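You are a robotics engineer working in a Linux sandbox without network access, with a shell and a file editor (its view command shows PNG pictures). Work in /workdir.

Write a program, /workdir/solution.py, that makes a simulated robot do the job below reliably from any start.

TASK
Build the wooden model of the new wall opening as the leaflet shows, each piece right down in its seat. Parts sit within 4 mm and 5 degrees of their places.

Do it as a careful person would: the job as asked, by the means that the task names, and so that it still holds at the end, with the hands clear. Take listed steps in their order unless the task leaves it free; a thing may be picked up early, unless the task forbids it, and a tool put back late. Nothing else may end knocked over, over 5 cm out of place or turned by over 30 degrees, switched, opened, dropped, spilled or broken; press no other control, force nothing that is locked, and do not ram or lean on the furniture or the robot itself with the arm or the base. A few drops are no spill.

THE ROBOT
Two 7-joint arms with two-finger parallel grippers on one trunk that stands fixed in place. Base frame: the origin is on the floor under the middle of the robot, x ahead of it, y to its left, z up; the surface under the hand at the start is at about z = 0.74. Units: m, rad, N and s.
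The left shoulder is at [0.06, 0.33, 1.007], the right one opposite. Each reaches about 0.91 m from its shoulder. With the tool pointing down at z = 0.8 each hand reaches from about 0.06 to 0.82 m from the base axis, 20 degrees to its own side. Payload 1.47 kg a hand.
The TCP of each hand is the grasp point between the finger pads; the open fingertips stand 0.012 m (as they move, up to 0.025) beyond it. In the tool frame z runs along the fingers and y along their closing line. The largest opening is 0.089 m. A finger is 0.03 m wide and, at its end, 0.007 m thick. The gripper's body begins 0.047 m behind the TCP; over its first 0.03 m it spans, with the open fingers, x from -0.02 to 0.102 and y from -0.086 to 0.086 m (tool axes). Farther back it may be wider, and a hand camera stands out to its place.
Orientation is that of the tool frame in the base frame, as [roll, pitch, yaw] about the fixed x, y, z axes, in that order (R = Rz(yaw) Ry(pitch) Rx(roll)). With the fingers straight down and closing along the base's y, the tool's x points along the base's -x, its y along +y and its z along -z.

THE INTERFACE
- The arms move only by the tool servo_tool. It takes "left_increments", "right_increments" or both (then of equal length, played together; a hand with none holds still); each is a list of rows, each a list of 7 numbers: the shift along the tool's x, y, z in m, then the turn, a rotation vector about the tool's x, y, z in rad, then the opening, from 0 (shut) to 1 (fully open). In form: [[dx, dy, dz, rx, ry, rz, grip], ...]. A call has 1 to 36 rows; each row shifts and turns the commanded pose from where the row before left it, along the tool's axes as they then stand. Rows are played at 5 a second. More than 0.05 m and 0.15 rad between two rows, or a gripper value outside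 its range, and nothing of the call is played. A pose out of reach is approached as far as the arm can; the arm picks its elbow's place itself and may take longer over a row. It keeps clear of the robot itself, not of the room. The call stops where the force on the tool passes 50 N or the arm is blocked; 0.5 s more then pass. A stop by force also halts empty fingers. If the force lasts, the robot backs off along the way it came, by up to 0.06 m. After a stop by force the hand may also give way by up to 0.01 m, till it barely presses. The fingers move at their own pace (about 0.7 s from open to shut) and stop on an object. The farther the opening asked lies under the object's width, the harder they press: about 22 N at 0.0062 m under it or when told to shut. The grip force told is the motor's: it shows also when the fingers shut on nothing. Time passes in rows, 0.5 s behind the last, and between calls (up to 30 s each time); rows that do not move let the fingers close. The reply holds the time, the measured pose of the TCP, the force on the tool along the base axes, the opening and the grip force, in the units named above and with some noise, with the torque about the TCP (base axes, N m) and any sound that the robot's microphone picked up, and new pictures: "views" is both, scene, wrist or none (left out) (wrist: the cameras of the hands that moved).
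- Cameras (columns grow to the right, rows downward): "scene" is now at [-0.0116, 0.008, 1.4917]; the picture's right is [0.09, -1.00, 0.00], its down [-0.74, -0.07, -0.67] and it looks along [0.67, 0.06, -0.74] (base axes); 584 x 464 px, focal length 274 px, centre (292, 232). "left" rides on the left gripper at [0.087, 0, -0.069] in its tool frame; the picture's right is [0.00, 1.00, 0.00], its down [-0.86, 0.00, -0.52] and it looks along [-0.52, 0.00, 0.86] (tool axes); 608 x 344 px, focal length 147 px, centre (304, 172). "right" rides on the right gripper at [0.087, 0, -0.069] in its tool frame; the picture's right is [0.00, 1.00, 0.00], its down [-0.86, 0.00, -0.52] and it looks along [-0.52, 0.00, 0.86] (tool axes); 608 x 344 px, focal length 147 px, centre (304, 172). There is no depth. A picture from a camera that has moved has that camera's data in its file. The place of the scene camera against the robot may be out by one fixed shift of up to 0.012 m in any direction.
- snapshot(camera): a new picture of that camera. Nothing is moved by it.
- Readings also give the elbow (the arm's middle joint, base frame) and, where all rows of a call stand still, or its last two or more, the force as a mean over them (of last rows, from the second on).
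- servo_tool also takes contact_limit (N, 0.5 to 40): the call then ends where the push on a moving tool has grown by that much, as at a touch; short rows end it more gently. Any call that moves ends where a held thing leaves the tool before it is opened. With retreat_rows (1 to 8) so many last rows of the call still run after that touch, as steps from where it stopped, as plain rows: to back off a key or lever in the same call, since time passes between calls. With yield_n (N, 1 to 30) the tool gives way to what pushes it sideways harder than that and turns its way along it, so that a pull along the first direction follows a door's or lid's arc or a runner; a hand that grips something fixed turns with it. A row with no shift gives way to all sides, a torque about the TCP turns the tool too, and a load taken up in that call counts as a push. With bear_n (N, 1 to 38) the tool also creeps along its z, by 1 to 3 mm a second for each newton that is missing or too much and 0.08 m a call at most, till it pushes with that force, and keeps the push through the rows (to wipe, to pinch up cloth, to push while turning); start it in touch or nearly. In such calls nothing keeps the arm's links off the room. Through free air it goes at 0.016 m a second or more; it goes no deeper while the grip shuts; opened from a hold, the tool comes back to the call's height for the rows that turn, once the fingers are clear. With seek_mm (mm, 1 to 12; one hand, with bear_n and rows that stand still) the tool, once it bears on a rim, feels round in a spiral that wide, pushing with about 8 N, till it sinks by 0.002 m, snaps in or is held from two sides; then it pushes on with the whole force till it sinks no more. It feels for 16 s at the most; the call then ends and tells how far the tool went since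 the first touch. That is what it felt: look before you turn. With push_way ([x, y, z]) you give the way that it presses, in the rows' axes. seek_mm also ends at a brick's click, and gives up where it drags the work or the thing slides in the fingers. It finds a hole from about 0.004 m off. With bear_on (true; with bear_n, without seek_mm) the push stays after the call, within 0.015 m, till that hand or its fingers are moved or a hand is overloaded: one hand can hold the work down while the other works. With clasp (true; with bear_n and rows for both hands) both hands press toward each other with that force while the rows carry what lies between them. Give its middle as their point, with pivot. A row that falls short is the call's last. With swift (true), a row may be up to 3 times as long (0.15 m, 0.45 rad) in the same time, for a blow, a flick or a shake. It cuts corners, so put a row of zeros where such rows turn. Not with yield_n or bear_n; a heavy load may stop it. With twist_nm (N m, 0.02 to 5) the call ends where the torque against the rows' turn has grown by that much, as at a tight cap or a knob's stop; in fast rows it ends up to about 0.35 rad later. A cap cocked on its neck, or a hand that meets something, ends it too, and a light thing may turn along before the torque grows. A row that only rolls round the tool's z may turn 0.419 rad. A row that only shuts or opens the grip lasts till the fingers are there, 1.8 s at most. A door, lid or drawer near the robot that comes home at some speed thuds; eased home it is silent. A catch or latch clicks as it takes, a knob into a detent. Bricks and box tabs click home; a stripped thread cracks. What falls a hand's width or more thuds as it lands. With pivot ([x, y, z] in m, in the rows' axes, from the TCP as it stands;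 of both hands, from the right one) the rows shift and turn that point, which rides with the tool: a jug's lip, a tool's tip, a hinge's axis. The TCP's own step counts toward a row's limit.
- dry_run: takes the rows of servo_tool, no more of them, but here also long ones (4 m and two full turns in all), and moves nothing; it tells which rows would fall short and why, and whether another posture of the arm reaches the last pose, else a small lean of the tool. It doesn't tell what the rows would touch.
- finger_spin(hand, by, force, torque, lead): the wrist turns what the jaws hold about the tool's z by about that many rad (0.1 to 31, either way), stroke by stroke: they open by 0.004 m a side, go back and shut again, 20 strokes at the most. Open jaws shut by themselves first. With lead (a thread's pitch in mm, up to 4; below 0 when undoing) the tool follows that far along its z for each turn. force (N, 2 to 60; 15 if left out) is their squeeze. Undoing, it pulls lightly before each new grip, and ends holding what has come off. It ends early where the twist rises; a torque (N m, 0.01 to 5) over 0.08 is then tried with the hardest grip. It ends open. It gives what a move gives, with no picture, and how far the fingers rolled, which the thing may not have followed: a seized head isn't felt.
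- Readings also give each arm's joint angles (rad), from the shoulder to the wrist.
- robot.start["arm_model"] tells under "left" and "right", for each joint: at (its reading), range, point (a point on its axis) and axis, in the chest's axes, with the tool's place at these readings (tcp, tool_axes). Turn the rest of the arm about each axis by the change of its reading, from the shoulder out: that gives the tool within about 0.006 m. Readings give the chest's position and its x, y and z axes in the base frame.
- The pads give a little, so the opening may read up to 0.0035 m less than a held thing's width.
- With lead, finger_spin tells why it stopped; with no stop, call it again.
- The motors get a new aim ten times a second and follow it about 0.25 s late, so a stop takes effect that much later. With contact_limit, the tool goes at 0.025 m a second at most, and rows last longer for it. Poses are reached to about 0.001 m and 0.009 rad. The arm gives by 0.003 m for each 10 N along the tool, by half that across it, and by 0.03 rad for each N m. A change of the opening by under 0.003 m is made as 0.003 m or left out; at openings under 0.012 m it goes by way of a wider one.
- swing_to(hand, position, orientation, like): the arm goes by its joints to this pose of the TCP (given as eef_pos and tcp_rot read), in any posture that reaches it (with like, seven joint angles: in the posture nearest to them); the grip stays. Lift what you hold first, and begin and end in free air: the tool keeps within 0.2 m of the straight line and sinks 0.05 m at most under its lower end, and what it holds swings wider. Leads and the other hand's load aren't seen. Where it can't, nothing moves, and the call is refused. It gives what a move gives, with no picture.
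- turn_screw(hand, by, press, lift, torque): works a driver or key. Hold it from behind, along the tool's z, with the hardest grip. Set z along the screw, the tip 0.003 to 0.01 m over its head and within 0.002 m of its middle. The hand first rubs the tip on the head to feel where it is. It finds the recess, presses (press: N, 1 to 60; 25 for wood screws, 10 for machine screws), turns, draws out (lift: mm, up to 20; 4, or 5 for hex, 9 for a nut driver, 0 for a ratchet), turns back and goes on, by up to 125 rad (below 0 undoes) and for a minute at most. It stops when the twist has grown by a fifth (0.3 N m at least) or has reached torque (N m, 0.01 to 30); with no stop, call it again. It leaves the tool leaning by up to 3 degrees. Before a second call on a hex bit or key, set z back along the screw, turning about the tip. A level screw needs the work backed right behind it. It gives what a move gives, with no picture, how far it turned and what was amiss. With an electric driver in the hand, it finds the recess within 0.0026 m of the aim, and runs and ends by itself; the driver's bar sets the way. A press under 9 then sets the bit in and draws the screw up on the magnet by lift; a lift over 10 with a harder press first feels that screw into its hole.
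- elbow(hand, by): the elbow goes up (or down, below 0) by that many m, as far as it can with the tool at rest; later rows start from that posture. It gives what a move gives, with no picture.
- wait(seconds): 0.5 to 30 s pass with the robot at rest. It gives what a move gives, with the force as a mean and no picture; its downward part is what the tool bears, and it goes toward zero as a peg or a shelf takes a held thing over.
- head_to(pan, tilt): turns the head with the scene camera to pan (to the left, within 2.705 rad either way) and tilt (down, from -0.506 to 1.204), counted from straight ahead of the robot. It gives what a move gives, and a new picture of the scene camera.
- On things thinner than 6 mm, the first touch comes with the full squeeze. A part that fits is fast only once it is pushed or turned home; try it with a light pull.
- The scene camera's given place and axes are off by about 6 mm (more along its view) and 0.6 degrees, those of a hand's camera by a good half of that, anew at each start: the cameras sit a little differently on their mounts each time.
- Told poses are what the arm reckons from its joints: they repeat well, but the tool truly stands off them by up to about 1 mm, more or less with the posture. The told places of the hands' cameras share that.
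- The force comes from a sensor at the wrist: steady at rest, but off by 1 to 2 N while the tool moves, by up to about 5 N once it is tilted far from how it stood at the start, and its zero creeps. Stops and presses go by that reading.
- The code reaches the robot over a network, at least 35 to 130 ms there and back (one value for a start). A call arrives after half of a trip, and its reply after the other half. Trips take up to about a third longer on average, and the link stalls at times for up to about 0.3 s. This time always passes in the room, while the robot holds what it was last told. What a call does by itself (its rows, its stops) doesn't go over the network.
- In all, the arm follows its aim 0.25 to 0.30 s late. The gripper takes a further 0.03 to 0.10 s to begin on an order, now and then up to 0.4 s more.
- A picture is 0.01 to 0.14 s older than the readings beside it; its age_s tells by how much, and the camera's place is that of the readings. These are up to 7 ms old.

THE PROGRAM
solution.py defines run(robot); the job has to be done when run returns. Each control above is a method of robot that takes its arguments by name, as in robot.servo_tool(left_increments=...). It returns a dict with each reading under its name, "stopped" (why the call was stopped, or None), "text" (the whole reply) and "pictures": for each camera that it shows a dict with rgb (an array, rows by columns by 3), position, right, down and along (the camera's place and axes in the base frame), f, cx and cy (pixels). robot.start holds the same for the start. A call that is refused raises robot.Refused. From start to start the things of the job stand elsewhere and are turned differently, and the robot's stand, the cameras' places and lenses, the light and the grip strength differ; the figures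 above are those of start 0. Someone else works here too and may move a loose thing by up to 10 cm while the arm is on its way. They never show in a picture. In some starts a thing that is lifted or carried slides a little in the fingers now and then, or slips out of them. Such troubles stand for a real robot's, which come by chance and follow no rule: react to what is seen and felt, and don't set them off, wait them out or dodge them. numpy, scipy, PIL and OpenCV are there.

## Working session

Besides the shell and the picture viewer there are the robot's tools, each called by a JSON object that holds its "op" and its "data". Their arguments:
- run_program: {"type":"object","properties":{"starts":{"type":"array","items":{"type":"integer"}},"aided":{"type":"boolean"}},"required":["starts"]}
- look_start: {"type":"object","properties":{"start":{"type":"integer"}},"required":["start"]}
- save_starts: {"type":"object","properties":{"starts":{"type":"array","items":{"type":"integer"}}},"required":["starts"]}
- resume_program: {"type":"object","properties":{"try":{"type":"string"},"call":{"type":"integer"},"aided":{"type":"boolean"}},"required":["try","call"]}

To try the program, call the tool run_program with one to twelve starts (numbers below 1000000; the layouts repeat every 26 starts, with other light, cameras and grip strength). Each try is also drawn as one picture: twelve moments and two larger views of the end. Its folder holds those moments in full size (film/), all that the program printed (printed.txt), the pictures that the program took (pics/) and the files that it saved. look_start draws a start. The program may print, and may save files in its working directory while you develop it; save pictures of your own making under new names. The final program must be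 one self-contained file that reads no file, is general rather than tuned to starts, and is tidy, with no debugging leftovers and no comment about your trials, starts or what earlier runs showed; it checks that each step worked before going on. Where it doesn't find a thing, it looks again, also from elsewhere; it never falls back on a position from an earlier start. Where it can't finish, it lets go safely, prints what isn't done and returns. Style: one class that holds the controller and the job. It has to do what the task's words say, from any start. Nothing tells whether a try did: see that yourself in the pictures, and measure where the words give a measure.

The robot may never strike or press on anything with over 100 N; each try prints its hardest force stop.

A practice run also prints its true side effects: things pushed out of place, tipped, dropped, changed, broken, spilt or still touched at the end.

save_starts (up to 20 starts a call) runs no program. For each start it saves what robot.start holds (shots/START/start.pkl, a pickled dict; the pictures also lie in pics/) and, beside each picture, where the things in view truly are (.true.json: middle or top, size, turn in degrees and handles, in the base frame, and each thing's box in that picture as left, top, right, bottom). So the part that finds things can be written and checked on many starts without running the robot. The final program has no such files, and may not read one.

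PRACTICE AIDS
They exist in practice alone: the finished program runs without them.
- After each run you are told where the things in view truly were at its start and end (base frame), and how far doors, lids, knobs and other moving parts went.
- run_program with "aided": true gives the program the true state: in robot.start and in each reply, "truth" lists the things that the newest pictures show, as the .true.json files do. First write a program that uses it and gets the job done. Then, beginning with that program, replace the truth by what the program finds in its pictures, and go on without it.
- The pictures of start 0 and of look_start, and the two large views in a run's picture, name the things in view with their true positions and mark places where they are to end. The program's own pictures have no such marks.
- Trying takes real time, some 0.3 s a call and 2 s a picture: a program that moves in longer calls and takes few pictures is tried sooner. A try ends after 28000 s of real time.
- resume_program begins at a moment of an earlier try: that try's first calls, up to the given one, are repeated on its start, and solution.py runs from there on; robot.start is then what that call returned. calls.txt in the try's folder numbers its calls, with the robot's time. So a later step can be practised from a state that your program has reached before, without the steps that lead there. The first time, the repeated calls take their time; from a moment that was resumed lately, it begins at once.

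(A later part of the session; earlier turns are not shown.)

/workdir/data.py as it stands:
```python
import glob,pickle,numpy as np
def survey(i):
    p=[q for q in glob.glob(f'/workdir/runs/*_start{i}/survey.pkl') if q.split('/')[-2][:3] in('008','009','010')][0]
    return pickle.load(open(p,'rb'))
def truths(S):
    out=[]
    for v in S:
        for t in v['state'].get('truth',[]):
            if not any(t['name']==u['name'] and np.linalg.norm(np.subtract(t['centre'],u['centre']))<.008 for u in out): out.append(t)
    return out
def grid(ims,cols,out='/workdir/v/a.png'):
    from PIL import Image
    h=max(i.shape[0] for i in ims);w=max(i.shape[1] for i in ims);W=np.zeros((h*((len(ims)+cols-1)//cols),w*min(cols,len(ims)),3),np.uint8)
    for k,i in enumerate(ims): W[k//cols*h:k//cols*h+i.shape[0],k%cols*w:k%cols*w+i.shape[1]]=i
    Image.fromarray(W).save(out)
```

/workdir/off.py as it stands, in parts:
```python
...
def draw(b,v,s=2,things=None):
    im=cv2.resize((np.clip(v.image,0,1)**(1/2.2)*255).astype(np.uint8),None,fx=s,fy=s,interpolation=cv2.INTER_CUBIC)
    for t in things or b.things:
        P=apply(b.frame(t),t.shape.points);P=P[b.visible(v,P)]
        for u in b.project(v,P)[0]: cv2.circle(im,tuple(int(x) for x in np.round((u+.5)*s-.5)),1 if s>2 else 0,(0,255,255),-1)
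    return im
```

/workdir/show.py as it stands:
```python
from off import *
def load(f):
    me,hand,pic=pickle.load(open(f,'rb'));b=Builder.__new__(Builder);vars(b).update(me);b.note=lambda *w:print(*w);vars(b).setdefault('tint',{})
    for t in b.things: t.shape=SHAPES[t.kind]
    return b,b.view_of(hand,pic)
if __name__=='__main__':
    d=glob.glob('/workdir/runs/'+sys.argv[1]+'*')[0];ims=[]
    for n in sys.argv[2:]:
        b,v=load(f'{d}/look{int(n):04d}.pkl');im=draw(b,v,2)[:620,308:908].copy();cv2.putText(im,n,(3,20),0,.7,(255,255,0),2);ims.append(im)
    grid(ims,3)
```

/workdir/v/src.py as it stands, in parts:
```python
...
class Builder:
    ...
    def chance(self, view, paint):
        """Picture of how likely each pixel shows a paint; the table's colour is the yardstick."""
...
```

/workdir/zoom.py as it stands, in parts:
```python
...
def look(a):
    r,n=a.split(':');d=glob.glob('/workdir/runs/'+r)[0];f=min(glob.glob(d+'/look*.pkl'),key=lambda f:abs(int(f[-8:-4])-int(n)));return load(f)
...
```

```bash
cd /workdir && export OMP_NUM_THREADS=1 OPENBLAS_NUM_THREADS=1; cat zoom.py t23.py show3.py off.py | head -120; python show3.py runs/021_start48:63 runs/021_start48:577 runs/021_start48:227 runs/021_start48:247
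```

```text
from show import *
def look(a):
    r,n=a.split(':');d=glob.glob('/workdir/runs/'+r)[0];f=min(glob.glob(d+'/look*.pkl'),key=lambda f:abs(int(f[-8:-4])-int(n)));return load(f)
def zoom(b,v,P,half=22,s=10,things=(),tag=''):
    u=b.project(v,np.array([P]))[0][0].round().astype(int);x0,y0=u-half
    im=np.pad((np.clip(v.image,0,1)**(1/2.2)*255).astype(np.uint8),((200,200),(200,200),(0,0)))[y0+200:y0+200+2*half,x0+200:x0+200+2*half]
    im=cv2.resize(im,None,fx=s,fy=s,interpolation=cv2.INTER_CUBIC)
    for t in things:
        Q=apply(b.frame(t),t.shape.points);Q=Q[b.visible(v,Q)]
        for q in b.project(v,Q)[0]: cv2.circle(im,tuple(int(x) for x in np.round((q-(x0,y0)+.5)*s-.5)),2,(0,0,255),-1)
    cv2.putText(im,tag,(3,20),0,.6,(255,0,0),2);return im
from zoom import *
ims=[]
for a in sys.argv[1:]:
    b,v=look(a);im=(np.clip(v.image,0,1)**(1/2.2)*255).astype(np.uint8);ims.append(im)
    ims.append(np.dstack([b.chance(v,'red'),b.chance(v,'wood'),b.chance(v,'white')]).__mul__(255).astype(np.uint8));print(a,v.hand,v.tint,b.tint.get(v.hand))
grid(ims,2)
from show import *
ims=[]
for a in sys.argv[1:]:
    r,n=a.split(':');d=glob.glob('/workdir/runs/'+r)[0];f=min(glob.glob(d+'/look*.pkl'),key=lambda f:abs(int(f[-8:-4])-int(n)))
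    b,v=load(f);im=draw(b,v,3)[:750,462:1362].copy();cv2.putText(im,r[4:]+' '+f[-8:-4],(3,20),0,.7,(255,255,0),2);ims.append(im)
grid(ims,2)
import glob,numpy as np,cv2,pickle,math,sys,time
from types import SimpleNamespace as NS
from data import *
src=''.join(open(f).read() for f in sorted(glob.glob('/workdir/src/*.py')))
exec(compile(src,'SRC','exec'),globals())
open('/workdir/v/src.py','w').write(src)
np.set_printoptions(precision=2,suppress=True,linewidth=170)
KIND={'model floor and wall':'base','long model stud':'long','model jack stud':'jack','short model stud':'short','model header':'header','model top plate':'plate','model joist':'joist'}
def builder(i):
    return Builder(NS(start=pickle.load(open(f'/workdir/shots/{i%26}/start.pkl','rb'))))
def views(b,S):
    V=[]
    for v in S:
        if v['cam']!='scene': b.state.update(v['state']);V.append(b.view_of(v['cam'],v['pic']))
    return V
def seed(b,T):
    st=[t for t in T if 'stud' in t['name']]
    for t in T:
        if t['name'] in KIND and t not in st: b.add(KIND[t['name']],flat_pose(*t['centre'][:2],0,math.radians(t['yaw'])))
    j=[t for t in st if 'jack' in t['name']];c=np.mean([t['centre'] for t in j],0)
    r=b.add('rack',flat_pose(c[0],c[1],0,math.radians(j[0]['yaw'])))
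    for k,x,y in RACK_SLOTS: b.add(k,pose((x*MM,y*MM,RACK_DEPTH)),r)
def draw(b,v,s=2,things=None):
    im=cv2.resize((np.clip(v.image,0,1)**(1/2.2)*255).astype(np.uint8),None,fx=s,fy=s,interpolation=cv2.INTER_CUBIC)
    for t in things or b.things:
        P=apply(b.frame(t),t.shape.points);P=P[b.visible(v,P)]
        for u in b.project(v,P)[0]: cv2.circle(im,tuple(int(x) for x in np.round((u+.5)*s-.5)),1 if s>2 else 0,(0,255,255),-1)
    return imTraceback (most recent call last):
  File "/workdir/show3.py", line 4, in <module>
    r,n=a.split(':');d=glob.glob('/workdir/runs/'+r)[0];f=min(glob.glob(d+'/look*.pkl'),key=lambda f:abs(int(f[-8:-4])-int(n)))
                       ~~~~~~~~~~~~~~~~~~~~~~~~~~~~~^^^
IndexError: list index out of range
```

View /workdir/v/a.png

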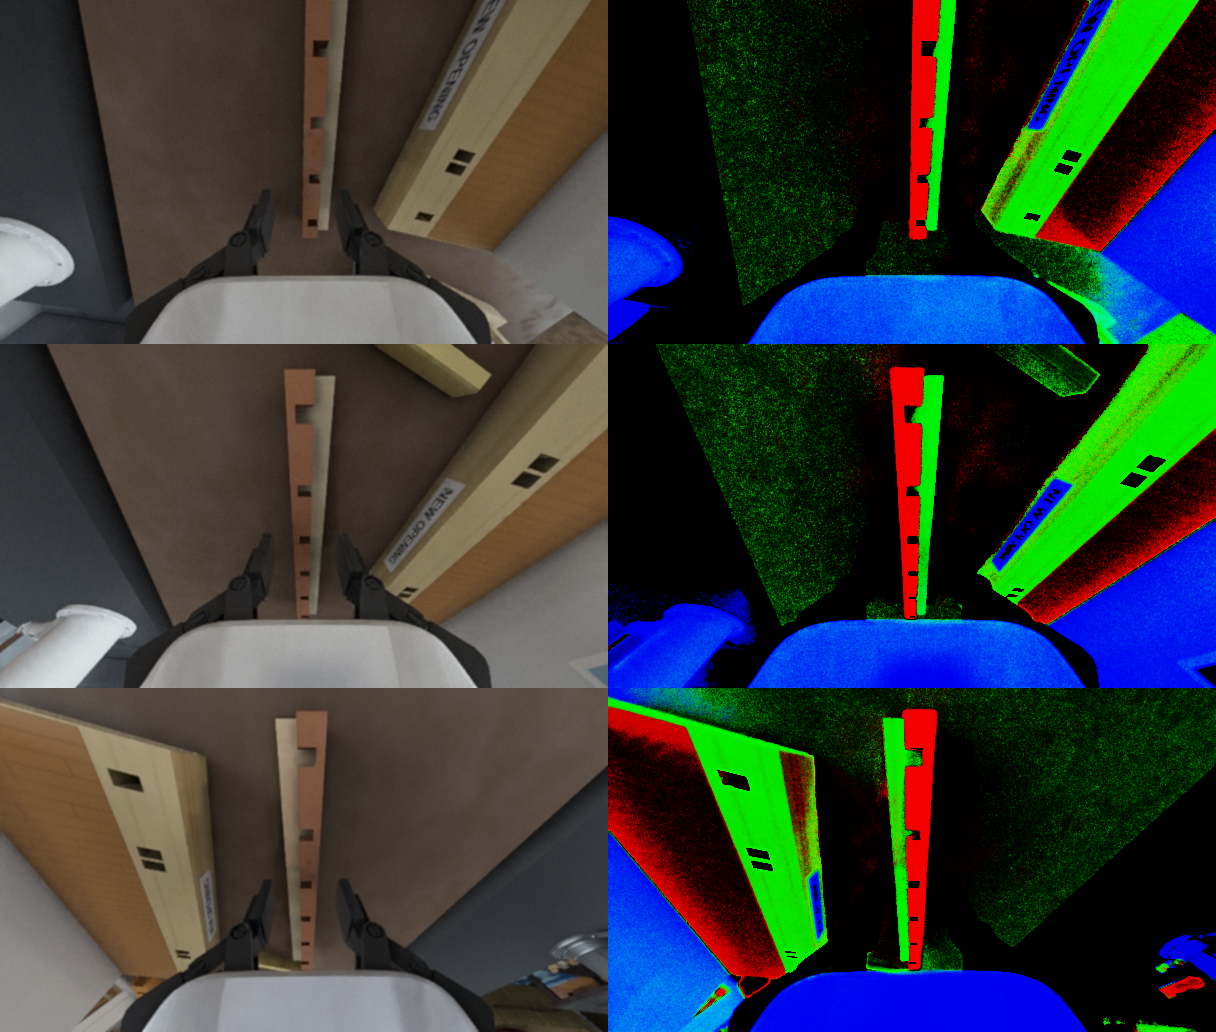

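```bash
cd /workdir && export OMP_NUM_THREADS=1 OPENBLAS_NUM_THREADS=1; cat show.py; cat > t24.py <<'E'
from zoom import *
ims=[]
for a in sys.argv[1:]:
    b,v=look(a);im=draw(b,v,1);ims.append((np.clip(v.image,0,1)**(1/2.2)*255).astype(np.uint8))
    ims.append(np.dstack([b.chance(v,'red'),b.chance(v,'yellow'),b.chance(v,'wood')]).__mul__(255).astype(np.uint8));print(a,v.hand,v.tint,b.tint.get(v.hand))
grid(ims,2)
E
python t24.py 021_start48:63 021_start48:577 021_start48:227
```

```text
from off import *
def load(f):
    me,hand,pic=pickle.load(open(f,'rb'));b=Builder.__new__(Builder);vars(b).update(me);b.note=lambda *w:print(*w);vars(b).setdefault('tint',{})
    for t in b.things: t.shape=SHAPES[t.kind]
    return b,b.view_of(hand,pic)
if __name__=='__main__':
    d=glob.glob('/workdir/runs/'+sys.argv[1]+'*')[0];ims=[]
    for n in sys.argv[2:]:
        b,v=load(f'{d}/look{int(n):04d}.pkl');im=draw(b,v,2)[:620,308:908].copy();cv2.putText(im,n,(3,20),0,.7,(255,255,0),2);ims.append(im)
    grid(ims,3)
021_start48:63 left [-1.94 -2.39 -2.79] [-2.3  -2.76 -3.13]
021_start48:577 left [-1.88 -2.34 -2.76] [-2.3  -2.76 -3.13]
021_start48:227 right [-1.91 -2.32 -2.68] [-1.84 -2.23 -2.57]
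```

View /workdir/v/a.png

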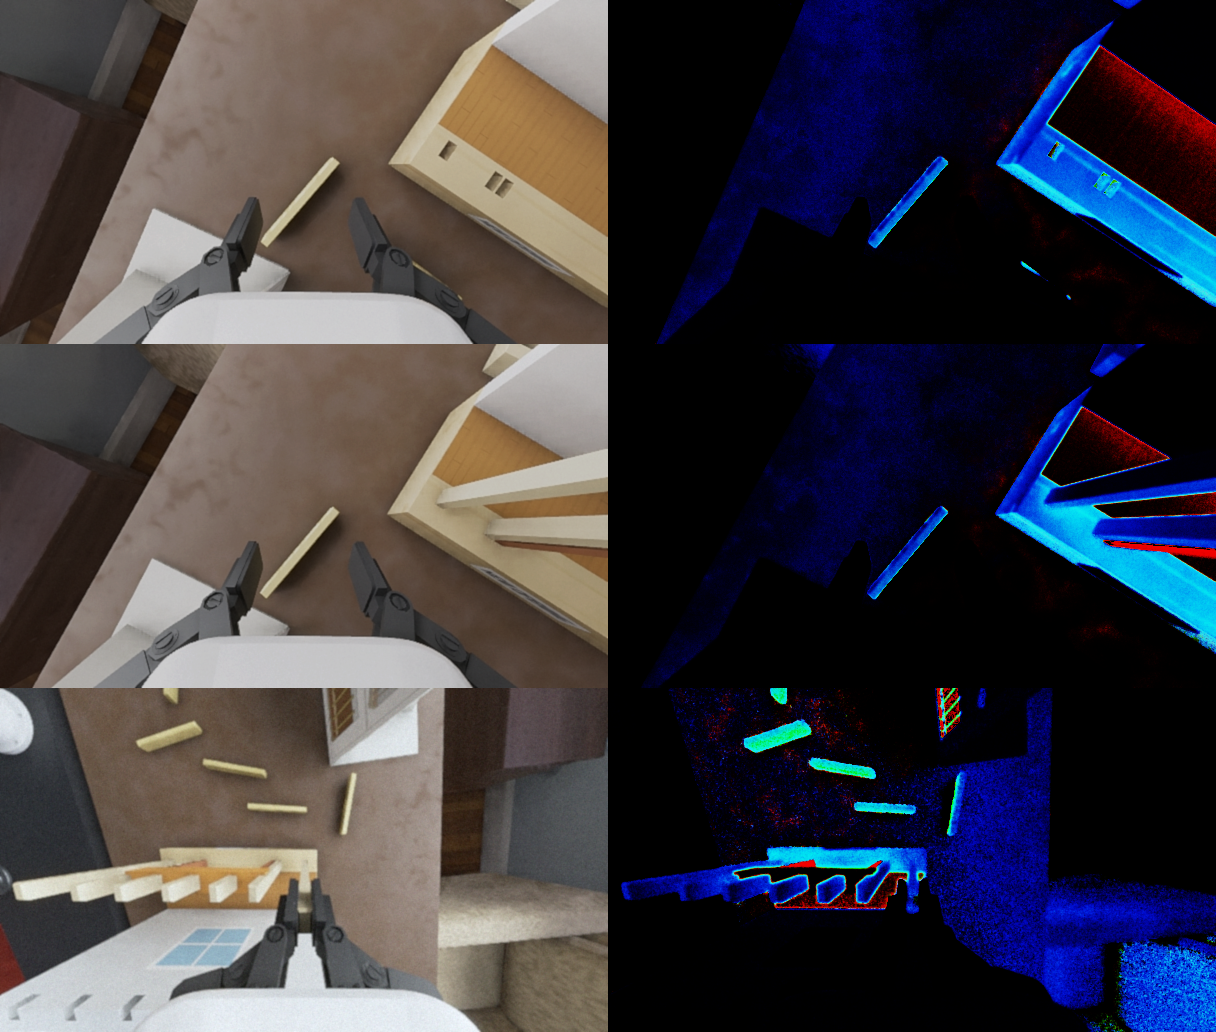

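```bash
cd /workdir && grep -v -E "steer|route|  drag|truth (short|jack|header|long)|stand " runs/021_start44/log.txt | cut -c1-170 | awk '$1>=205 && $1<=290' | head -70; grep -E "SHORT" runs/021_start44/log.txt | head -3 | cut -c1-600
```

```text
 207  487.0 confirm rack 0.87 0.88 [ 0.205 -0.897] 5
 207  487.0 refine short 0.70 31.00 [ 0.  -0.1  0. ] [ 3. -1. -7.]
 209  490.8 shut 10.10 [0.  0.2 0.1]
 212  497.8 confirm base 0.91 0.91 [-0.073  0.036] 0
 212  497.8 refine header 0.77 102.00 [1.5 1.1 1.3] [3. 0. 3.]
 214  501.8 down 4.20 [-0.3 -0.1 -0.2] False
 215  503.5 down -1.60 [-0.5 -0.3  2.6] False
 219  507.9 confirm base 0.98 0.98 [-0.059  0.058] 1
 219  507.9 refine short 0.81 45.00 [ 1.3  0.2 -0.3] [-9. 21. 12.]
 219  507.9 sits short [ 1.8  0.5 -0.3] [-9. 21. 12.]
 219  507.9 take long right 0.03 0.30 0.00 [0.    0.    0.198]
 223  516.5 confirm rack 0.83 0.83 [-0.226  0.002] 2
 223  516.5 refine long 0.84 58.00 [0.1 0.  0. ] [ 2. -1. -7.]
 225  520.3 shut 10.10 [-0.2  0.3  0.1]
 228  527.3 confirm base 0.96 0.96 [ 0.006 -0.069] 0
 231  532.0 down 26.30 [-0.4  0.1 -0.2] False
 232  537.3 down -0.20 [-0.9  0.   5.4] False
 236  541.9 confirm base 0.95 0.95 [-0.017  0.216] 0
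 236  541.9 refine long 0.84 75.00 [ 0. -0.  0.] [  5.   3. -10.]
 236  541.9 sits long [ 0.4 -0.6  0. ] [  5.   3. -10.]
 236  541.9 take long right 0.10 0.30 0.00 [0.    0.    0.198]
 238  546.8 confirm rack 0.82 0.82 [-0.092  0.251] -2
 238  546.8 refine long 0.87 59.00 [0.1 0.  0. ] [ 1.  2. -6.]
 240  550.6 shut 10.10 [-0.2 -0.1 -0.1]
 243  559.4 confirm base 0.94 0.95 [-0.144 -0.399] 0
 245  563.4 down 26.80 [-0.2  0.4 -0.3] False
 246  568.7 down -0.30 [-0.9 -0.4  5. ] False
 250  573.5 confirm base 0.98 0.98 [-0.005  0.044] 0
 250  573.5 refine long 0.89 75.00 [-0.  0.  0.] [ 2.  0. -2.]
 250  573.5 sits long [ 0.  -0.2  0. ] [ 2.  0. -2.]
 250  573.5 take plate right 0.53 0.34 0.00 [0.    0.    0.031]
 254  580.2 confirm plate 0.32 0.68 [ 3.223 -2.634] -12
 254  580.2 search plate 0.88 [ 0.795 -0.057] [0.605 0.664 0.878]
 254  580.2 take plate right 1.29 0.50 0.00 [-0.039  0.     0.032]
 258  587.6    truth plate 22  [-23.7 -47.   -0.5] tilt 0 dyaw 0.3
 258  587.6 confirm plate 0.71 0.71 [0.086 0.211] 0
 260  591.5 shut 31.90 [-0.5 -0.2 -0.2]
 263  602.2    truth plate 22 held [-3.9 53.3  0.5] tilt 0 dyaw -0.0
 263  602.2 confirm base 0.96 0.96 [0.236 0.179] 0
 263  602.2 refine long 0.00 0.00 [0. 0. 0.] [0. 0. 0.]
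 263  602.2 refine long 0.00 0.00 [0. 0. 0.] [0. 0. 0.]
 263  602.2 refine long 0.00 0.00 [0. 0. 0.] [0. 0. 0.]
 263  602.2 refine long 0.00 0.00 [0. 0. 0.] [0. 0. 0.]
 270  610.0 down 1.50 [-0.5  0.  -1.1] False
 271  611.3 down -0.30 [-0.8 -0.3  3.6] False
 275  617.4    truth plate 22  [-3.9 52.7  0.2] tilt 0 dyaw 0.3
 275  617.4 confirm base 0.96 0.96 [-0.472 -0.382] 0
 275  617.4 refine plate 0.74 203.00 [ 1.9 -0.3  0.2] [ 2. -4. -2.]
 275  617.4 sits plate [ 1.8 -0.3  0.2] [ 2. -4. -2.]
 275  617.4 take joist left 0.06 0.20 0.00 [0.   0.   0.03]
 278  625.6    truth plate 22  [-3.4 53.1  0.3] tilt 0 dyaw 0.3
 278  625.6 confirm joist 0.94 0.94 [ 0.329 -0.202] 0
 280  629.8 shut 10.10 [-0.1  0.  -0.1]
 283  636.6 confirm base 0.82 0.83 [0.012 0.608] 1
 283  636.6 refine plate 0.73 181.00 [1.7 1.1 0.3] [-0.  0. -1.]
 285  640.8 down 7.10 [ 0.  -0.1  0. ] False
 286  643.1 down -0.40 [-0.9  0.9  3.5] False
 290  647.9    truth plate 22  [-3.4 52.5  0.3] tilt 0 dyaw 0.3
 290  647.9 confirm base 0.83 0.95 [1.012 0.184] -2
 290  647.9 refine joist 0.83 80.00 [ 1.3 -0.2 -0.2] [-11. -12.   3.]
 290  647.9 sits joist [ 1.2 -0.1 -0.2] [-11. -12.   3.]
 290  647.9 take joist left 0.10 0.20 0.00 [0.   0.   0.03]
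  58  167.0 SHORT [[0.775, -0.104, 0.776]] [ 0.78  -0.102  0.789] time_s: 167.0 left_eef_pos: [0.2991, 0.5398, 1.14] left_tcp_rot: [3.14, -0.202, 0.298] left_wrist_force: [0.1, -0.1, 0.6] left_mean force: [0.03, -0.1, 0.48] left_torque: [0.03, 0.04, 0.0] left_opening: 0.0888 left_finger_force: 0.1 left_joint angles: [0.119, -0.829, -0.51, 2.155, -0.372, 1.534, -0.009] left_elbow: [-0.1211, 0.377, 1.2389] right_eef_pos: [0.7798, -0.1018, 0.7886] right_tcp_rot: [3
  60  171.1 SHORT [[0.768, -0.123, 0.832]] [ 0.765 -0.124  0.819] time_s: 171.1 left_eef_pos: [0.2995, 0.5396, 1.1399] left_tcp_rot: [3.14, -0.202, 0.298] left_wrist_force: [0.0, -0.2, 0.7] left_torque: [0.03, 0.04, -0.01] left_opening: 0.0888 left_finger_force: 0.0 left_joint angles: [0.119, -0.829, -0.51, 2.155, -0.372, 1.534, -0.009] left_elbow: [-0.1211, 0.377, 1.2389] right_eef_pos: [0.765, -0.124, 0.8186] right_tcp_rot: [3.142, -0.496, 1.074] right_wrist_f
 106  292.1 SHORT [[0.627, -0.38, 0.957], [0.627, -0.38, 1.225], [0.175, 0.087, 1.225], [0.175, 0.087, 0.959], [0.299, 0.034, 0.93]] [0.174 0.087 1.151] time_s: 292.1 left_eef_pos: [0.2991, 0.5415, 1.1391] left_tcp_rot: [3.138, -0.206, 0.298] left_wrist_force: [0.1, -0.3, 0.3] left_torque: [0.06, 0.04, 0.01] left_opening: 0.0239 left_finger_force: 0.1 left_joint angles: [1.909, 0.693, -2.88, 2.164, 0.305, 1.501, -0.717] left_elbow: [0.0239, 0.186, 1.2652] right_eef_pos: [0.1742, 0.0871, 1.1514] right_tcp_rot: [3.14, -0.492, 0.06] right_wrist_force
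```

```bash
cd /workdir && grep -v -E "steer|route|  drag|truth (short|jack|header|long)|stand \[" runs/021_start30/log.txt | cut -c1-170 | tail -n +12 | grep -v "^ *File\|^  *[~a-z]" | head -70
```

```text
  20   52.6 survey {'left': array([-0.001, -0.   ,  0.   , -0.001,  0.   , -0.001]), 'right': array([-0.001,  0.001, -0.002,  0.001,  0.003, -0.003])}
  20   52.6 calibration [-0.931 -0.646] [0.676 0.364]
  20   52.6 stand here 529.78 0
  20   52.6 take plate right 0.16 0.20 0.00 [0.   0.   0.03]
  22   85.2 confirm plate 0.90 0.90 [ 0.13  -0.056] 0
  24   89.4 shut 32.00 [-0.3 -0.1  0.3]
  25   90.8 STOP stopped in row 6 (right hand): the held thing left the tool
  25   90.8 TROUBLE the plate did not come up: stopped in row 6 (right hand): the held thing left the tool; the commanded pose is now the measured one
  26   92.7 put down [ 0.47 -0.24  0.74]
  28   96.3 STOP stopped in row 4 (right hand): touch
  31   99.5    truth plate 14  [-1.  -7.  -0.5] tilt 0 dyaw 0.0
  31   99.5 confirm plate 0.29 0.41 [ 0.299 -4.67 ] 27
  31   99.5 search plate 0.81 [ 0.47  -0.247] [0.463 0.536 0.808]
  31   99.5 stand here 532.35 0
  31   99.5 take plate right 0.05 0.20 0.00 [0.   0.   0.03]
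  33  110.2 confirm plate 0.77 0.77 [-0.269  0.118] 0
  35  114.1 shut 32.00 [0.2 0.1 0.4]
  36  116.1 put down [0.31 0.2  0.74]
  39  123.4 down -0.20 [-0.4 -1.4  2.7] False
  42  126.6 confirm plate 0.89 0.89 [1.972 0.357] -1
  42  126.6 take joist left 0.05 0.20 0.00 [0.   0.   0.03]
  47  140.5 confirm joist 0.74 0.75 [-0.119  0.444] -4
  49  144.4 shut 10.00 [ 0.2 -0.3  0.3]
  50  146.4 put down [0.47 0.48 0.74]
  53  152.8 STOP stopped in row 5 (left hand): touch
  53  152.8 down 3.40 [-0.1 -0.1  1.3] True
  56  156.1 confirm joist 0.64 0.85 [0.211 2.134] 1
  56  156.1 pull right 0.75 [-0.035  0.069  0.22 ] 0.00 [-0.399  0.012  0.   ]
  61  169.4 confirm base 0.93 0.93 [ 0.77  -0.974] 1
  86  204.6    truth base 1  [8.8 5.9 0.6] tilt 0 dyaw 0.3
  86  204.6 confirm base 0.56 0.56 [ 1.534 -0.537] 2
  86  204.6 search base 0.94 [ 0.465 -0.096] [0.433 0.472 0.945]
  86  204.6 stand here 6.73 0
  86  204.6 take jack right 0.94 0.50 0.00 [0.    0.    0.128]
  90  214.5 confirm rack 0.89 0.87 [-0.102 -1.382] -2
  90  214.5 refine jack 0.63 58.00 [-0.4 -0.   0. ] [ 4. -1.  6.]
  92  218.5 shut 10.00 [-0.2 -0.1 -0.1]
  96  230.2 confirm base 0.95 0.95 [ 0.238 -0.215] 0
  98  234.3 STOP stopped in row 9 (right hand): touch
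  98  234.3 down 31.70 [-0.7 -0.4  0.1] True
  99  240.6 down -0.10 [-3.6 -1.1  6.9] False
 103  245.6 confirm base 0.79 0.80 [-0.462 -0.441] -2
 103  245.6 refine jack 0.82 69.00 [ 0.1  0.7 -0. ] [ -1.  -5. -35.]
 103  245.6 sits jack [-0.3  0.8 -0. ] [ -1.  -5. -35.]
 103  245.6 take jack right 0.98 0.50 0.00 [0.    0.    0.128]
 107  254.9 confirm rack 0.87 0.86 [0.6   0.653] 1
 107  254.9 refine jack 0.70 57.00 [-0.1  0.   0. ] [ 3. -1. -2.]
 109  258.9 shut 10.00 [-0.3 -0.2  0.2]
 113  270.5 confirm base 0.97 0.97 [-0.073  0.245] 0
 115  274.2 STOP stopped in row 7 (right hand): touch
 115  274.2 down 33.90 [-0.2 -0.4  0.6] True
 118  278.4 STOP stopped in row 7 (right hand): touch
 118  278.4 down 33.80 [-0.3 -0.4  0.3] True
 121  283.2 down 27.40 [-0.1 -0.1  0.1] False
 122  288.9 down -0.10 [-2.6  1.6  5.7] False
 126  294.1 confirm base 0.78 0.78 [-0.183  0.127] 0
 126  294.1 refine jack 0.79 69.00 [0.1 0.2 0. ] [ -3.   1. -39.]
 126  294.1 sits jack [0.2 0.4 0. ] [ -3.   1. -39.]
 126  294.1 take long right 0.17 0.20 0.00 [0.    0.    0.198]
 128  301.1 confirm rack 0.70 0.70 [-0.805 -0.558] 0
 128  301.1 refine long 0.78 59.00 [-0.1  0.   0. ] [ 1.  0. -2.]
 130  305.1 shut 10.00 [ 0.  -0.2  0.7]
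 133  313.5 confirm base 0.83 0.83 [1.188 0.181] 2
 136  318.4 down 26.70 [-0.2 -0.3  0.2] False
 137  323.8 down 0.00 [-1.  -0.7  3.8] False
 141  328.3 confirm base 0.82 0.83 [-0.526  0.458] -1
 141  328.3 refine long 0.79 63.00 [-0. -0.  0.] [ -4.  -4. -10.]
 141  328.3 sits long [-0.5  0.4  0. ] [ -4.  -4. -10.]
 141  328.3 take long right 0.15 0.20 0.00 [0.    0.    0.198]
 143  332.6 confirm rack 0.91 0.92 [0.402 0.262] 0
```

```bash
cd /workdir && sed -n 22,32p runs/021_start30/trace.txt | cut -c1-220; grep -v -E "steer|route|  drag|truth (short|jack|header|long)|stand \[" runs/021_start30/log.txt | cut -c1-170 | grep -v "^ *File\|^  *[~a-z]" | tail -22; echo; grep -v -E "steer|route|  drag|truth (short|jack|header|long)|stand \[" runs/021_start36/log.txt | cut -c1-170 | grep -v "^ *File\|^  *[~a-z]" | sed -n 12,75p
```

```text
22 85.2 r rows1 [0.4474, -0.1708, 0.8203] q[0.513, 0.049, -0.072, 2.485, -0.333, 0.553, 1.422] el[0.12, -0.3009, 1.2971] F[-0.1, -0.2, 0.0] w54.0 g0
23 88.2 r rows11 [0.4487, -0.1717, 0.7718] q[0.62, 0.19, -0.19, 2.496, -0.396, 0.401, 1.492] el[0.152, -0.2772, 1.2849] F[-0.2, -0.1, 0.0] w54.0 g0
24 89.4 r rows1 [0.4485, -0.1719, 0.7717] q[0.62, 0.19, -0.19, 2.496, -0.396, 0.403, 1.494] el[0.152, -0.2772, 1.2849] F[-0.3, -0.1, 0.3] w32.0 g28
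25 90.8 r rows7 [0.4482, -0.1725, 0.7966] q[0.614, 0.113, -0.182, 2.496, -0.37, 0.476, 1.461] el[0.1349, -0.289, 1.2921] F[0.0, 0.1, -1.1] w18.0 g29
26 92.7 r rows6 [0.4481, -0.1726, 0.8269] q[0.614, 0.031, -0.171, 2.484, -0.342, 0.571, 1.428] el[0.1149, -0.3021, 1.2979] F[-0.1, -0.1, -0.9] w18.0 g28
27 94.8 r rows6 [0.47, -0.2398, 0.802] q[0.445, 0.059, -0.225, 2.604, -0.124, 0.279, 0.344] el[0.1269, -0.3112, 1.297] F[0.0, 0.0, -1.1] w18.0 g28
28 96.3 r rows5 [0.4705, -0.2402, 0.7905] q[0.442, 0.098, -0.218, 2.606, -0.105, 0.239, 0.323] el[0.137, -0.306, 1.294] F[-0.3, -0.1, -0.1] w18.0 g28
29 97.3 r rows1 [0.4705, -0.2402, 0.7904] q[0.442, 0.098, -0.22, 2.606, -0.105, 0.237, 0.323] el[0.137, -0.306, 1.294] F[-0.2, 0.1, 0.0] w32.4 g0
30 98.7 r rows4 [0.4706, -0.2401, 0.8408] q[0.44, -0.058, -0.22, 2.585, -0.143, 0.414, 0.344] el[0.096, -0.3261, 1.302] F[-0.1, 0.1, -0.1] w32.4 g0
31 99.5 r rows1 [0.4706, -0.24, 0.8405] q[0.44, -0.058, -0.22, 2.583, -0.143, 0.412, 0.344] el[0.096, -0.3261, 1.302] F[0.0, 0.1, -0.2] w32.4 g0
32 109.3 r rows1 [0.4703, -0.2467, 0.8196] q[0.433, 0.002, -0.229, 2.594, -0.115, 0.358, 0.307] el[0.1122, -0.3191, 1.2999] F[-0.1, -0.1, 0.0] w54.5 g0
 347  777.2 down 26.40 [0.1 0.2 0.5] False
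 348  782.6 down -0.00 [ 0.3 -1.1  6.4] False
 352  787.5 confirm base 0.73 0.73 [-0.095  0.455] 0
 352  787.5 refine long 0.89 75.00 [ 0.2 -0.3  0. ] [ -0.  -0. -22.]
 352  787.5 sits long [ 0.2 -0.3  0. ] [ -0.  -0. -22.]
 352  787.5 take plate left 0.59 0.10 0.00 [0.    0.    0.029]
 357  797.7    truth plate 14  [-33.   94.6  -0.5] tilt 0 dyaw 0.1
 357  797.7 confirm plate 0.03 0.03 [ 0.454 -0.866] 1
 357  797.7 search plate 0.70 [0.312 0.2  ] [0.338 0.35  0.694]
 365  809.7 rod 0.620607 [0.288 0.297 0.752] [ 0.    -0.997  0.077]
 365  809.7 rod 0.52492535 [0.285 0.284 0.803] [-0.033  0.919  0.394]
 365  809.7 rod 0.45512974 [0.284 0.358 0.859] [ 0.023  0.622 -0.783]
 365  809.7 locate plate 86.45 0.72 [0.279 0.297 0.756] [ 0. -1.  0.] [40.695 48.42  58.597 86.453]
 365  809.7 sits plate [  93.3  473.4 -205.1] [-1453.  -707.   707.]
 365  809.7 take plate right 2.17 0.25 0.00 [-0.044 -0.013  0.017]
 370  826.4 confirm plate 0.30 0.27 [-0.944 -1.715] 1
 379  843.5 rod 0.6309865 [0.285 0.297 0.761] [ 0.    -1.     0.021]
 379  843.5 rod 0.5840562 [0.285 0.281 0.819] [0.    0.863 0.505]
 379  843.5 rod 0.43749714 [0.285 0.341 0.849] [ 0.     0.786 -0.618]
Traceback (most recent call last):
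ValueError: math domain error
 380  847.3 seat errors 2/0 2/0 1/1 0/0 2/0 2/0 2/0 2/0 1/0 1/0 523/0 446/0 403/0 363/0 326/0 295/0 272/0

  20   48.2 survey {'left': array([-0.001,  0.002,  0.006,  0.005, -0.001,  0.003]), 'right': array([-0.001,  0.001, -0.001, -0.001, -0.002,  0.002])}
  20   48.2 calibration [0.893 0.446] [0.274 0.631]
  20   48.2 stand here 445.04 0
  20   48.2 take plate right 0.95 0.20 0.00 [0.   0.   0.03]
  24   85.0 confirm plate 0.95 0.95 [ 0.312 -0.273] 1
  26   89.0 shut 32.00 [-0.2  0.3  0.8]
  27   91.0 put down [ 0.35 -0.44  0.74]
  28   92.5 TROUBLE the plate slipped out of the right hand
  36  104.2 rod 0.61373043 [ 0.5   -0.149  0.779] [ 0.998  0.    -0.062]
  36  104.2 rod 0.3100792 [ 0.374 -0.149  0.783] [-0.962  0.     0.275]
  36  104.2 rod 0.26510903 [ 0.8   -0.239  0.987] [ 0.    -1.     0.031]
  36  104.2 locate plate 101.06 0.60 [ 0.497 -0.153  0.764] [-0.056 -0.756  0.652] [  0.095  23.992  74.777 101.059]
  36  104.2 sits plate [-206.1  326.1 -197.2] [ -646.   684. -1380.]
  36  104.2 take plate left 4.72 0.50 0.00 [-0.05  -0.009  0.018]
  41  121.7    truth plate 22  [ 1.7 -3.7 -8. ] tilt 0 dyaw -0.7
  41  121.7 confirm plate 0.39 0.38 [-0.933 -0.959] -2
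  50  136.8 rod 0.6117733 [ 0.497 -0.147  0.776] [1. 0. 0.]
  50  136.8 rod 0.27519342 [ 0.422 -0.157  0.81 ] [ 0.886  0.066 -0.459]
  50  136.8 rod 0.23698258 [ 0.419 -0.187  0.881] [ 0.276 -0.345  0.897]
  50  136.8 locate plate 159.86 0.67 [ 0.497 -0.15   0.76 ] [-0.019 -0.376  0.926] [ 34.011  69.587  89.385 159.859]
  50  136.8 sits plate [-202.6  326.4 -201. ] [ -295.   306. -1488.]
  50  136.8 take plate left 5.30 0.75 0.00 [-0.093 -0.005  0.022]
  55  153.0    truth plate 23  [ 1.7 -7.2 -4.2] tilt 0 dyaw -0.3
  55  153.0 confirm plate 0.37 0.37 [-1.019  0.846] -2
  64  171.4 rod 0.59929085 [ 0.503 -0.147  0.773] [ 0.999 -0.028  0.028]
  64  171.4 rod 0.32646492 [ 0.441 -0.158  0.805] [-0.913 -0.051  0.406]
  64  171.4 rod 0.23968948 [ 0.642 -0.148  0.775] [0.964 0.148 0.222]
  64  171.4 locate plate 153.79 0.66 [ 0.498 -0.15   0.759] [ 0.016 -0.385  0.923] [ 25.325  79.256 110.514 153.788]
  64  171.4 sits plate [-202.2  326.1 -202.1] [ -328.   287. -1499.]
  64  171.4 take plate left 5.33 0.75 0.00 [-0.016 -0.006  0.025]
  69  188.3    truth plate 24  [ 1.3 -7.5 -3.1] tilt 0 dyaw 0.0
  69  188.3 confirm plate 0.36 0.37 [-0.764  0.389] 1
  78  204.7 rod 0.6061919 [ 0.503 -0.15   0.781] [ 0.997  0.    -0.071]
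  78  204.7 rod 0.29445097 [ 0.483 -0.157  0.802] [ 0.906 -0.145  0.398]
  78  204.7 rod 0.28056258 [ 0.378 -0.168  0.759] [-0.992  0.     0.124]
  78  204.7 locate plate 82.57 0.57 [ 0.498 -0.151  0.76 ] [-0.002  0.687  0.727] [ 3.71  31.761 43.221 82.569]
  78  204.7 sits plate [-203.8  326.  -200.9] [ 577.  616. 1543.]
  78  204.7 take plate left 4.98 0.75 0.00 [0.054 0.005 0.022]
  83  224.0    truth plate 25  [ 1.5 -5.9 -4.2] tilt 0 dyaw -0.3
  83  224.0 confirm plate 0.42 0.43 [-0.713  0.256] -3
  92  238.7 rod 0.59970254 [ 0.503 -0.146  0.77 ] [ 0.999 -0.049  0.   ]
  92  238.7 rod 0.27097502 [ 0.433 -0.16   0.81 ] [-0.902 -0.043  0.43 ]
  92  238.7 rod 0.22748497 [ 0.637 -0.147  0.772] [0.973 0.102 0.205]
  92  238.7 locate plate 175.74 0.69 [ 0.498 -0.149  0.757] [ 0.014 -0.36   0.933] [ 33.415  33.85  104.055 175.742]
  92  238.7 sits plate [-201.9  326.  -203.8] [ -305.   268. -1500.]
  92  238.7 take plate right 5.84 0.25 0.00 [ 0.044 -0.006  0.026]
  96  252.5    truth plate 26  [ 1.3 -7.9 -1.4] tilt 0 dyaw -0.1
  96  252.5 confirm plate 0.42 0.43 [ 0.525 -0.638] 2
 104  264.9 rod 0.59403235 [ 0.498 -0.149  0.76 ] [-0.995  0.    -0.103]
 104  264.9 rod 0.43864256 [ 0.518 -0.157  0.797] [ 0.928  0.027 -0.371]
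 104  264.9 rod 0.26456475 [ 0.443 -0.157  0.857] [-0.662  0.064  0.747]
 104  264.9 locate plate 182.96 0.66 [ 0.498 -0.153  0.755] [ 0.019 -0.721  0.692] [ 45.048  65.574  86.262 182.956]
 104  264.9 sits plate [-205.3  325.8 -206.2] [ -659.   590. -1426.]
 104  264.9 take plate right 5.18 0.25 0.00 [ 0.006 -0.012  0.022]
 106  273.5    truth plate 27  [ 1.4 -4.5  1. ] tilt 0 dyaw -0.6
 106  273.5 confirm plate 0.33 0.47 [-2.124 -0.953] -11
 114  286.1 rod 0.5915103 [ 0.504 -0.147  0.778] [ 0.999  0.    -0.036]
 114  286.1 rod 0.33667424 [ 0.481 -0.165  0.813] [0.912 0.    0.41 ]
 114  286.1 rod 0.30301726 [ 0.471 -0.165  0.813] [ 0.877 -0.04  -0.478]
 114  286.1 locate plate 90.78 0.56 [ 0.497 -0.153  0.763] [-0.011 -0.799  0.601] [-17.062 -16.151  75.195  90.783]
 114  286.1 sits plate [-205.8  326.2 -198.4] [ -735.   695. -1371.]
 114  286.1 take plate left 4.72 0.50 0.00 [-0.05  -0.01   0.018]
 119  303.5    truth plate 28  [ 1.8 -4.  -6.8] tilt 0 dyaw -1.4
 119  303.5 confirm plate 0.26 0.37 [-0.192 -1.806] -21
```

```bash
cd /workdir && export OMP_NUM_THREADS=1 OPENBLAS_NUM_THREADS=1; cat > t25.py <<'E'
from zoom import *
ims=[]
for a in sys.argv[1:]:
    b,v=look(a);ims.append(draw(b,v,1));cv2.putText(ims[-1],a,(3,20),0,.6,(255,255,0),2)
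grid(ims,2)
E
python t25.py 021_start44:254 021_start44:258 021_start44:263 021_start44:275; grep -v -E "steer|route|  drag|truth (short|jack|header|long)|stand \[" runs/021_start44/log.txt | cut -c1-170 | awk '$1>=20 && $1<=110' | grep -E "plate|TROUB|pull|SHORT|STOP|stand" | cut -c1-150
```

```text
  20   50.6 search plate 0.93 [ 0.784 -0.104] [0.497 0.586 0.931]
  20   50.6 stand here 54.95 2
  28  102.3 STOP stopped in row 7 (right hand): touch
  31  105.3 pull right 0.67 [0.    0.069 0.22 ] 0.00 [-0.245  0.057  0.   ]
  54  141.2 stand here 20.86 2
  54  141.2 take plate right 3.21 0.50 -0.70 [0.    0.    0.032]
  56  162.1 confirm plate 0.93 0.94 [-0.938 -0.236] 1
  58  167.0 SHORT [[0.775, -0.104, 0.776]] [ 0.78  -0.102  0.789] time_s: 167.0 left_eef_pos: [0.2991, 0.5398, 1.14] left_tcp_rot: [3.14, -0.202, 0.29
  58  167.0 TROUBLE the fingers missed the plate
  60  171.1 SHORT [[0.768, -0.123, 0.832]] [ 0.765 -0.124  0.819] time_s: 171.1 left_eef_pos: [0.2995, 0.5396, 1.1399] left_tcp_rot: [3.14, -0.202, 0.
  68  183.9 locate plate 102.18 0.56 [ 0.767 -0.104  0.758] [ 0.023 -0.122  0.992] [ 43.636  45.419  63.791 102.18 ]
  68  183.9 sits plate [  92.3  458.9 -204.1] [ -13. -169. 2618.]
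  68  183.9 stand here 15.93 1
  73  217.2    truth plate 22  [ 3.7 -0.3 -1.6] tilt 0 dyaw -1.0
  79  233.8 STOP stopped in row 5 (left hand): touch
 106  292.1 SHORT [[0.627, -0.38, 0.957], [0.627, -0.38, 1.225], [0.175, 0.087, 1.225], [0.175, 0.087, 0.959], [0.299, 0.034, 0.93]] [0.174 0.087 1.15
```

View /workdir/v/a.png

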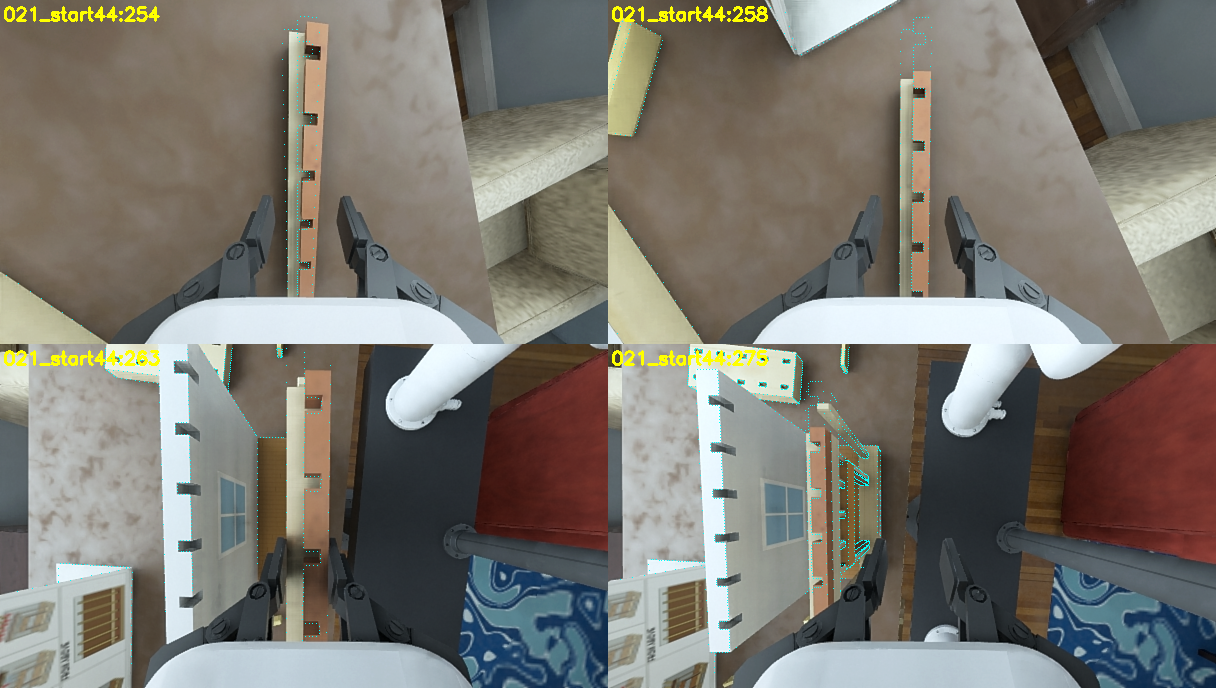

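```bash
cd /workdir && sed -n 55,61p runs/021_start44/trace.txt | cut -c1-220; for d in runs/01[6-9]_start* runs/02*_start*; do grep -H "SHORT" $d/log.txt 2>/dev/null | sed -e 's/time_s.*//' -e 's/runs.//' -e 's/.log.txt//' | awk 'NR<=4' | cut -c1-210; done; grep -h "STOP" runs/02*/log.txt | sed -e 's/.*): //' | sort | uniq -c
```

```text
55 160.6 r rows14 [0.7802, -0.1027, 0.8218] q[0.138, 0.965, 0.143, 1.148, 0.393, 0.74, -1.129] el[0.327, -0.2849, 1.1309] F[0.2, 0.0, -0.2] w88.8 g0
56 162.1 r rows1 [0.78, -0.103, 0.8205] q[0.138, 0.967, 0.145, 1.148, 0.393, 0.738, -1.131] el[0.327, -0.2849, 1.1301] F[0.3, -0.1, -0.1] w88.8 g0
57 164.8 r rows10 [0.7766, -0.103, 0.7748] q[0.131, 1.031, 0.164, 1.169, 0.401, 0.658, -1.169] el[0.335, -0.2852, 1.1131] F[0.2, -0.1, -0.2] w88.8 g0
58 167.0 r rows1 [0.7798, -0.1018, 0.7886] q[0.127, 1.021, 0.169, 1.155, 0.396, 0.674, -1.178] el[0.3331, -0.2859, 1.116] F[0.2, 0.4, 11.8] w26.5 g23
59 168.6 r rows1 [0.7796, -0.1018, 0.7882] q[0.127, 1.019, 0.169, 1.159, 0.396, 0.672, -1.175] el[0.3331, -0.2859, 1.116] F[0.2, 0.0, -0.1] w40.3 g0
60 171.1 r rows10 [0.765, -0.124, 0.8186] q[0.093, 0.892, 0.168, 1.29, 0.4, 0.688, -1.169] el[0.3179, -0.2971, 1.1511] F[0.3, -0.1, -0.1] w40.3 g0
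61 174.1 r rows8 [0.5923, -0.1053, 1.0695] q[0.449, -0.049, -0.045, 2.021, -0.026, 0.618, 0.04] el[0.0951, -0.3159, 1.3022] F[0.2, 0.1, -0.3] w40.3 g0
017_start2:  49  143.4 SHORT [[0.3, -0.54, 1.14]] [ 0.307 -0.539  1.16 ] 
018_start14:  34  103.6 SHORT [[0.3, -0.54, 1.14]] [ 0.303 -0.532  1.165] 
018_start2: 286  521.3 SHORT [[0.544, -0.056, 0.954]] [ 0.544 -0.054  0.968] 
018_start2: 287  523.2 SHORT [[0.544, -0.054, 0.998]] [ 0.542 -0.056  0.984] 
018_start2: 298  534.4 SHORT [[0.543, -0.056, 0.954]] [ 0.545 -0.054  0.968] 
018_start2: 299  536.3 SHORT [[0.545, -0.054, 0.998]] [ 0.543 -0.057  0.984] 
018_start9: 213  368.9 SHORT [[0.362, -0.166, 0.96]] [ 0.367 -0.165  0.974] 
018_start9: 214  370.7 SHORT [[0.367, -0.165, 1.004]] [ 0.362 -0.167  0.99 ] 
021_start26: 108  257.5 SHORT [[0.613, -0.22, 0.956], [0.613, -0.22, 1.224], [0.177, 0.186, 1.224], [0.179, 0.196, 0.958], [0.303, 0.142, 0.93]] [0.177 0.193 1.008] 
021_start36: 662 1666.9 SHORT [[0.31, -0.063, 0.958]] [ 0.313 -0.064  0.971] 
021_start36: 666 1698.5 SHORT [[0.588, -0.235, 1.12]] [ 0.589 -0.226  1.109] 
021_start42:3283 9774.5 SHORT [[0.364, 0.041, 1.12]] [0.365 0.025 1.116] 
021_start42:4217 12485.3 SHORT [[0.334, 0.043, 1.12]] [ 0.41  -0.039  1.106] 
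021_start42:4218 12486.0 SHORT [[0.334, 0.043, 1.12]] [ 0.408 -0.039  1.106] 
021_start42:4219 12486.8 SHORT [[0.334, 0.043, 1.12]] [ 0.408 -0.039  1.106] 
021_start44:  58  167.0 SHORT [[0.775, -0.104, 0.776]] [ 0.78  -0.102  0.789] 
021_start44:  60  171.1 SHORT [[0.768, -0.123, 0.832]] [ 0.765 -0.124  0.819] 
021_start44: 106  292.1 SHORT [[0.627, -0.38, 0.957], [0.627, -0.38, 1.225], [0.175, 0.087, 1.225], [0.175, 0.087, 0.959], [0.299, 0.034, 0.93]] [0.174 0.087 1.151] 
021_start44: 397  847.0 SHORT [[0.225, -0.202, 0.821]] [ 0.222 -0.193  1.106] 
      1 the held thing left the tool
    135 touch
```

```bash
cd /workdir; for d in runs/019_start* runs/021_start*; do grep -h "confirm" $d/log.txt | awk -v d=$d '{q=($5>$6)?$5:$6; if (q<0.75) print d,$1,$4,q}' | sed -e 's/runs.//' | awk '{k=$1" "$3; a[k]=a[k]" "$2":"$4; n[k]++} END{for(k in a) print k, n[k], substr(a[k],1,170)}'; done; grep -c locate runs/01[89]*/log.txt runs/021*/log.txt | tr '\n' ' '; python - <<'E'
import pickle
me,hand,pic=pickle.load(open('/workdir/runs/021_start30/look0357.pkl','rb'))
print(me['state']['truth'][:3])
E
```

```text
019_start10 joist 1  511:0.72
019_start11 header 3  25:0.34 37:0.37 49:0.41
019_start11 joist 3  528:0.71 582:0.48 593:0.62
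019_start14 short 1  644:0.01
021_start28 plate 1  22:0.00
021_start30 rack 1  128:0.70
021_start30 base 10  86:0.56 229:0.66 239:0.66 249:0.67 259:0.68 269:0.66 279:0.73 315:0.69 329:0.69 352:0.73
021_start30 plate 3  31:0.41 357:0.03 370:0.30
021_start35 header 1  177:0.52
021_start35 joist 1  60:0.74
021_start36 header 1  811:0.40
021_start36 plate 53  41:0.39 55:0.37 69:0.37 83:0.43 96:0.43 106:0.47 119:0.37 133:0.36 147:0.44 161:0.38 174:0.47 186:0.42 200:0.36 211:0.50 221:0.38 231:0.39 244:0.47 255:0.32 265:0.41 278
021_start36 joist 1  626:0.72
021_start42 joist 4  4749:0.20 4761:0.63 4768:0.69 4775:0.65
021_start42 plate 152  22:0.08 52:0.30 85:0.29 117:0.46 148:0.28 181:0.28 213:0.25 245:0.45 277:0.22 306:0.28 339:0.27 371:0.26 403:0.28 434:0.30 448:0.46 481:0.46 513:0.26 544:0.28 576:0.47 6
021_start44 plate 2  254:0.68 258:0.71
021_start45 base 2  45:0.28 61:0.20
021_start45 rack 1  113:0.73
021_start48 rack 1  107:0.71
021_start48 base 27  50:0.44 119:0.69 187:0.73 227:0.62 237:0.66 247:0.65 257:0.66 267:0.68 277:0.67 287:0.66 297:0.68 313:0.72 330:0.66 340:0.65 350:0.67 360:0.67 370:0.66 380:0.66 390:0.66
021_start48 joist 2  63:0.38 577:0.29
021_start51 joist 2  36:0.72 429:0.60
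runs/018_start10/log.txt:127 runs/018_start11/log.txt:3 runs/018_start14/log.txt:1 runs/018_start2/log.txt:1 runs/018_start7/log.txt:2 runs/018_start9/log.txt:1 runs/019_start10/log.txt:2 runs/019_start11/log.txt:7 runs/019_start14/log.txt:15 runs/021_start26/log.txt:1 runs/021_start28/log.txt:0 runs/021_start30/log.txt:3 runs/021_start35/log.txt:1 runs/021_start36/log.txt:77 runs/021_start42/log.txt:299 runs/021_start44/log.txt:2 runs/021_start45/log.txt:0 runs/021_start48/log.txt:4 runs/021_start51/log.txt:4 [{'name': 'model floor and wall', 'centre': [0.464, -0.096, 0.859], 'size': [0.34, 0.164, 0.238], 'yaw': 38.0, 'tilt': 0, 'foot_top_z': [0.74, 0.978]}, {'name': 'long model stud', 'centre': [0.565, -0.081, 0.849], 'size': [0.01, 0.018, 0.21], 'yaw': -142.0, 'tilt': 1, 'foot_top_z': [0.744, 0.954]}, {'name': 'long model stud', 'centre': [0.379, -0.224, 0.849], 'size': [0.01, 0.018, 0.21], 'yaw': -142.0, 'tilt': 0, 'foot_top_z': [0.744, 0.954]}]
```

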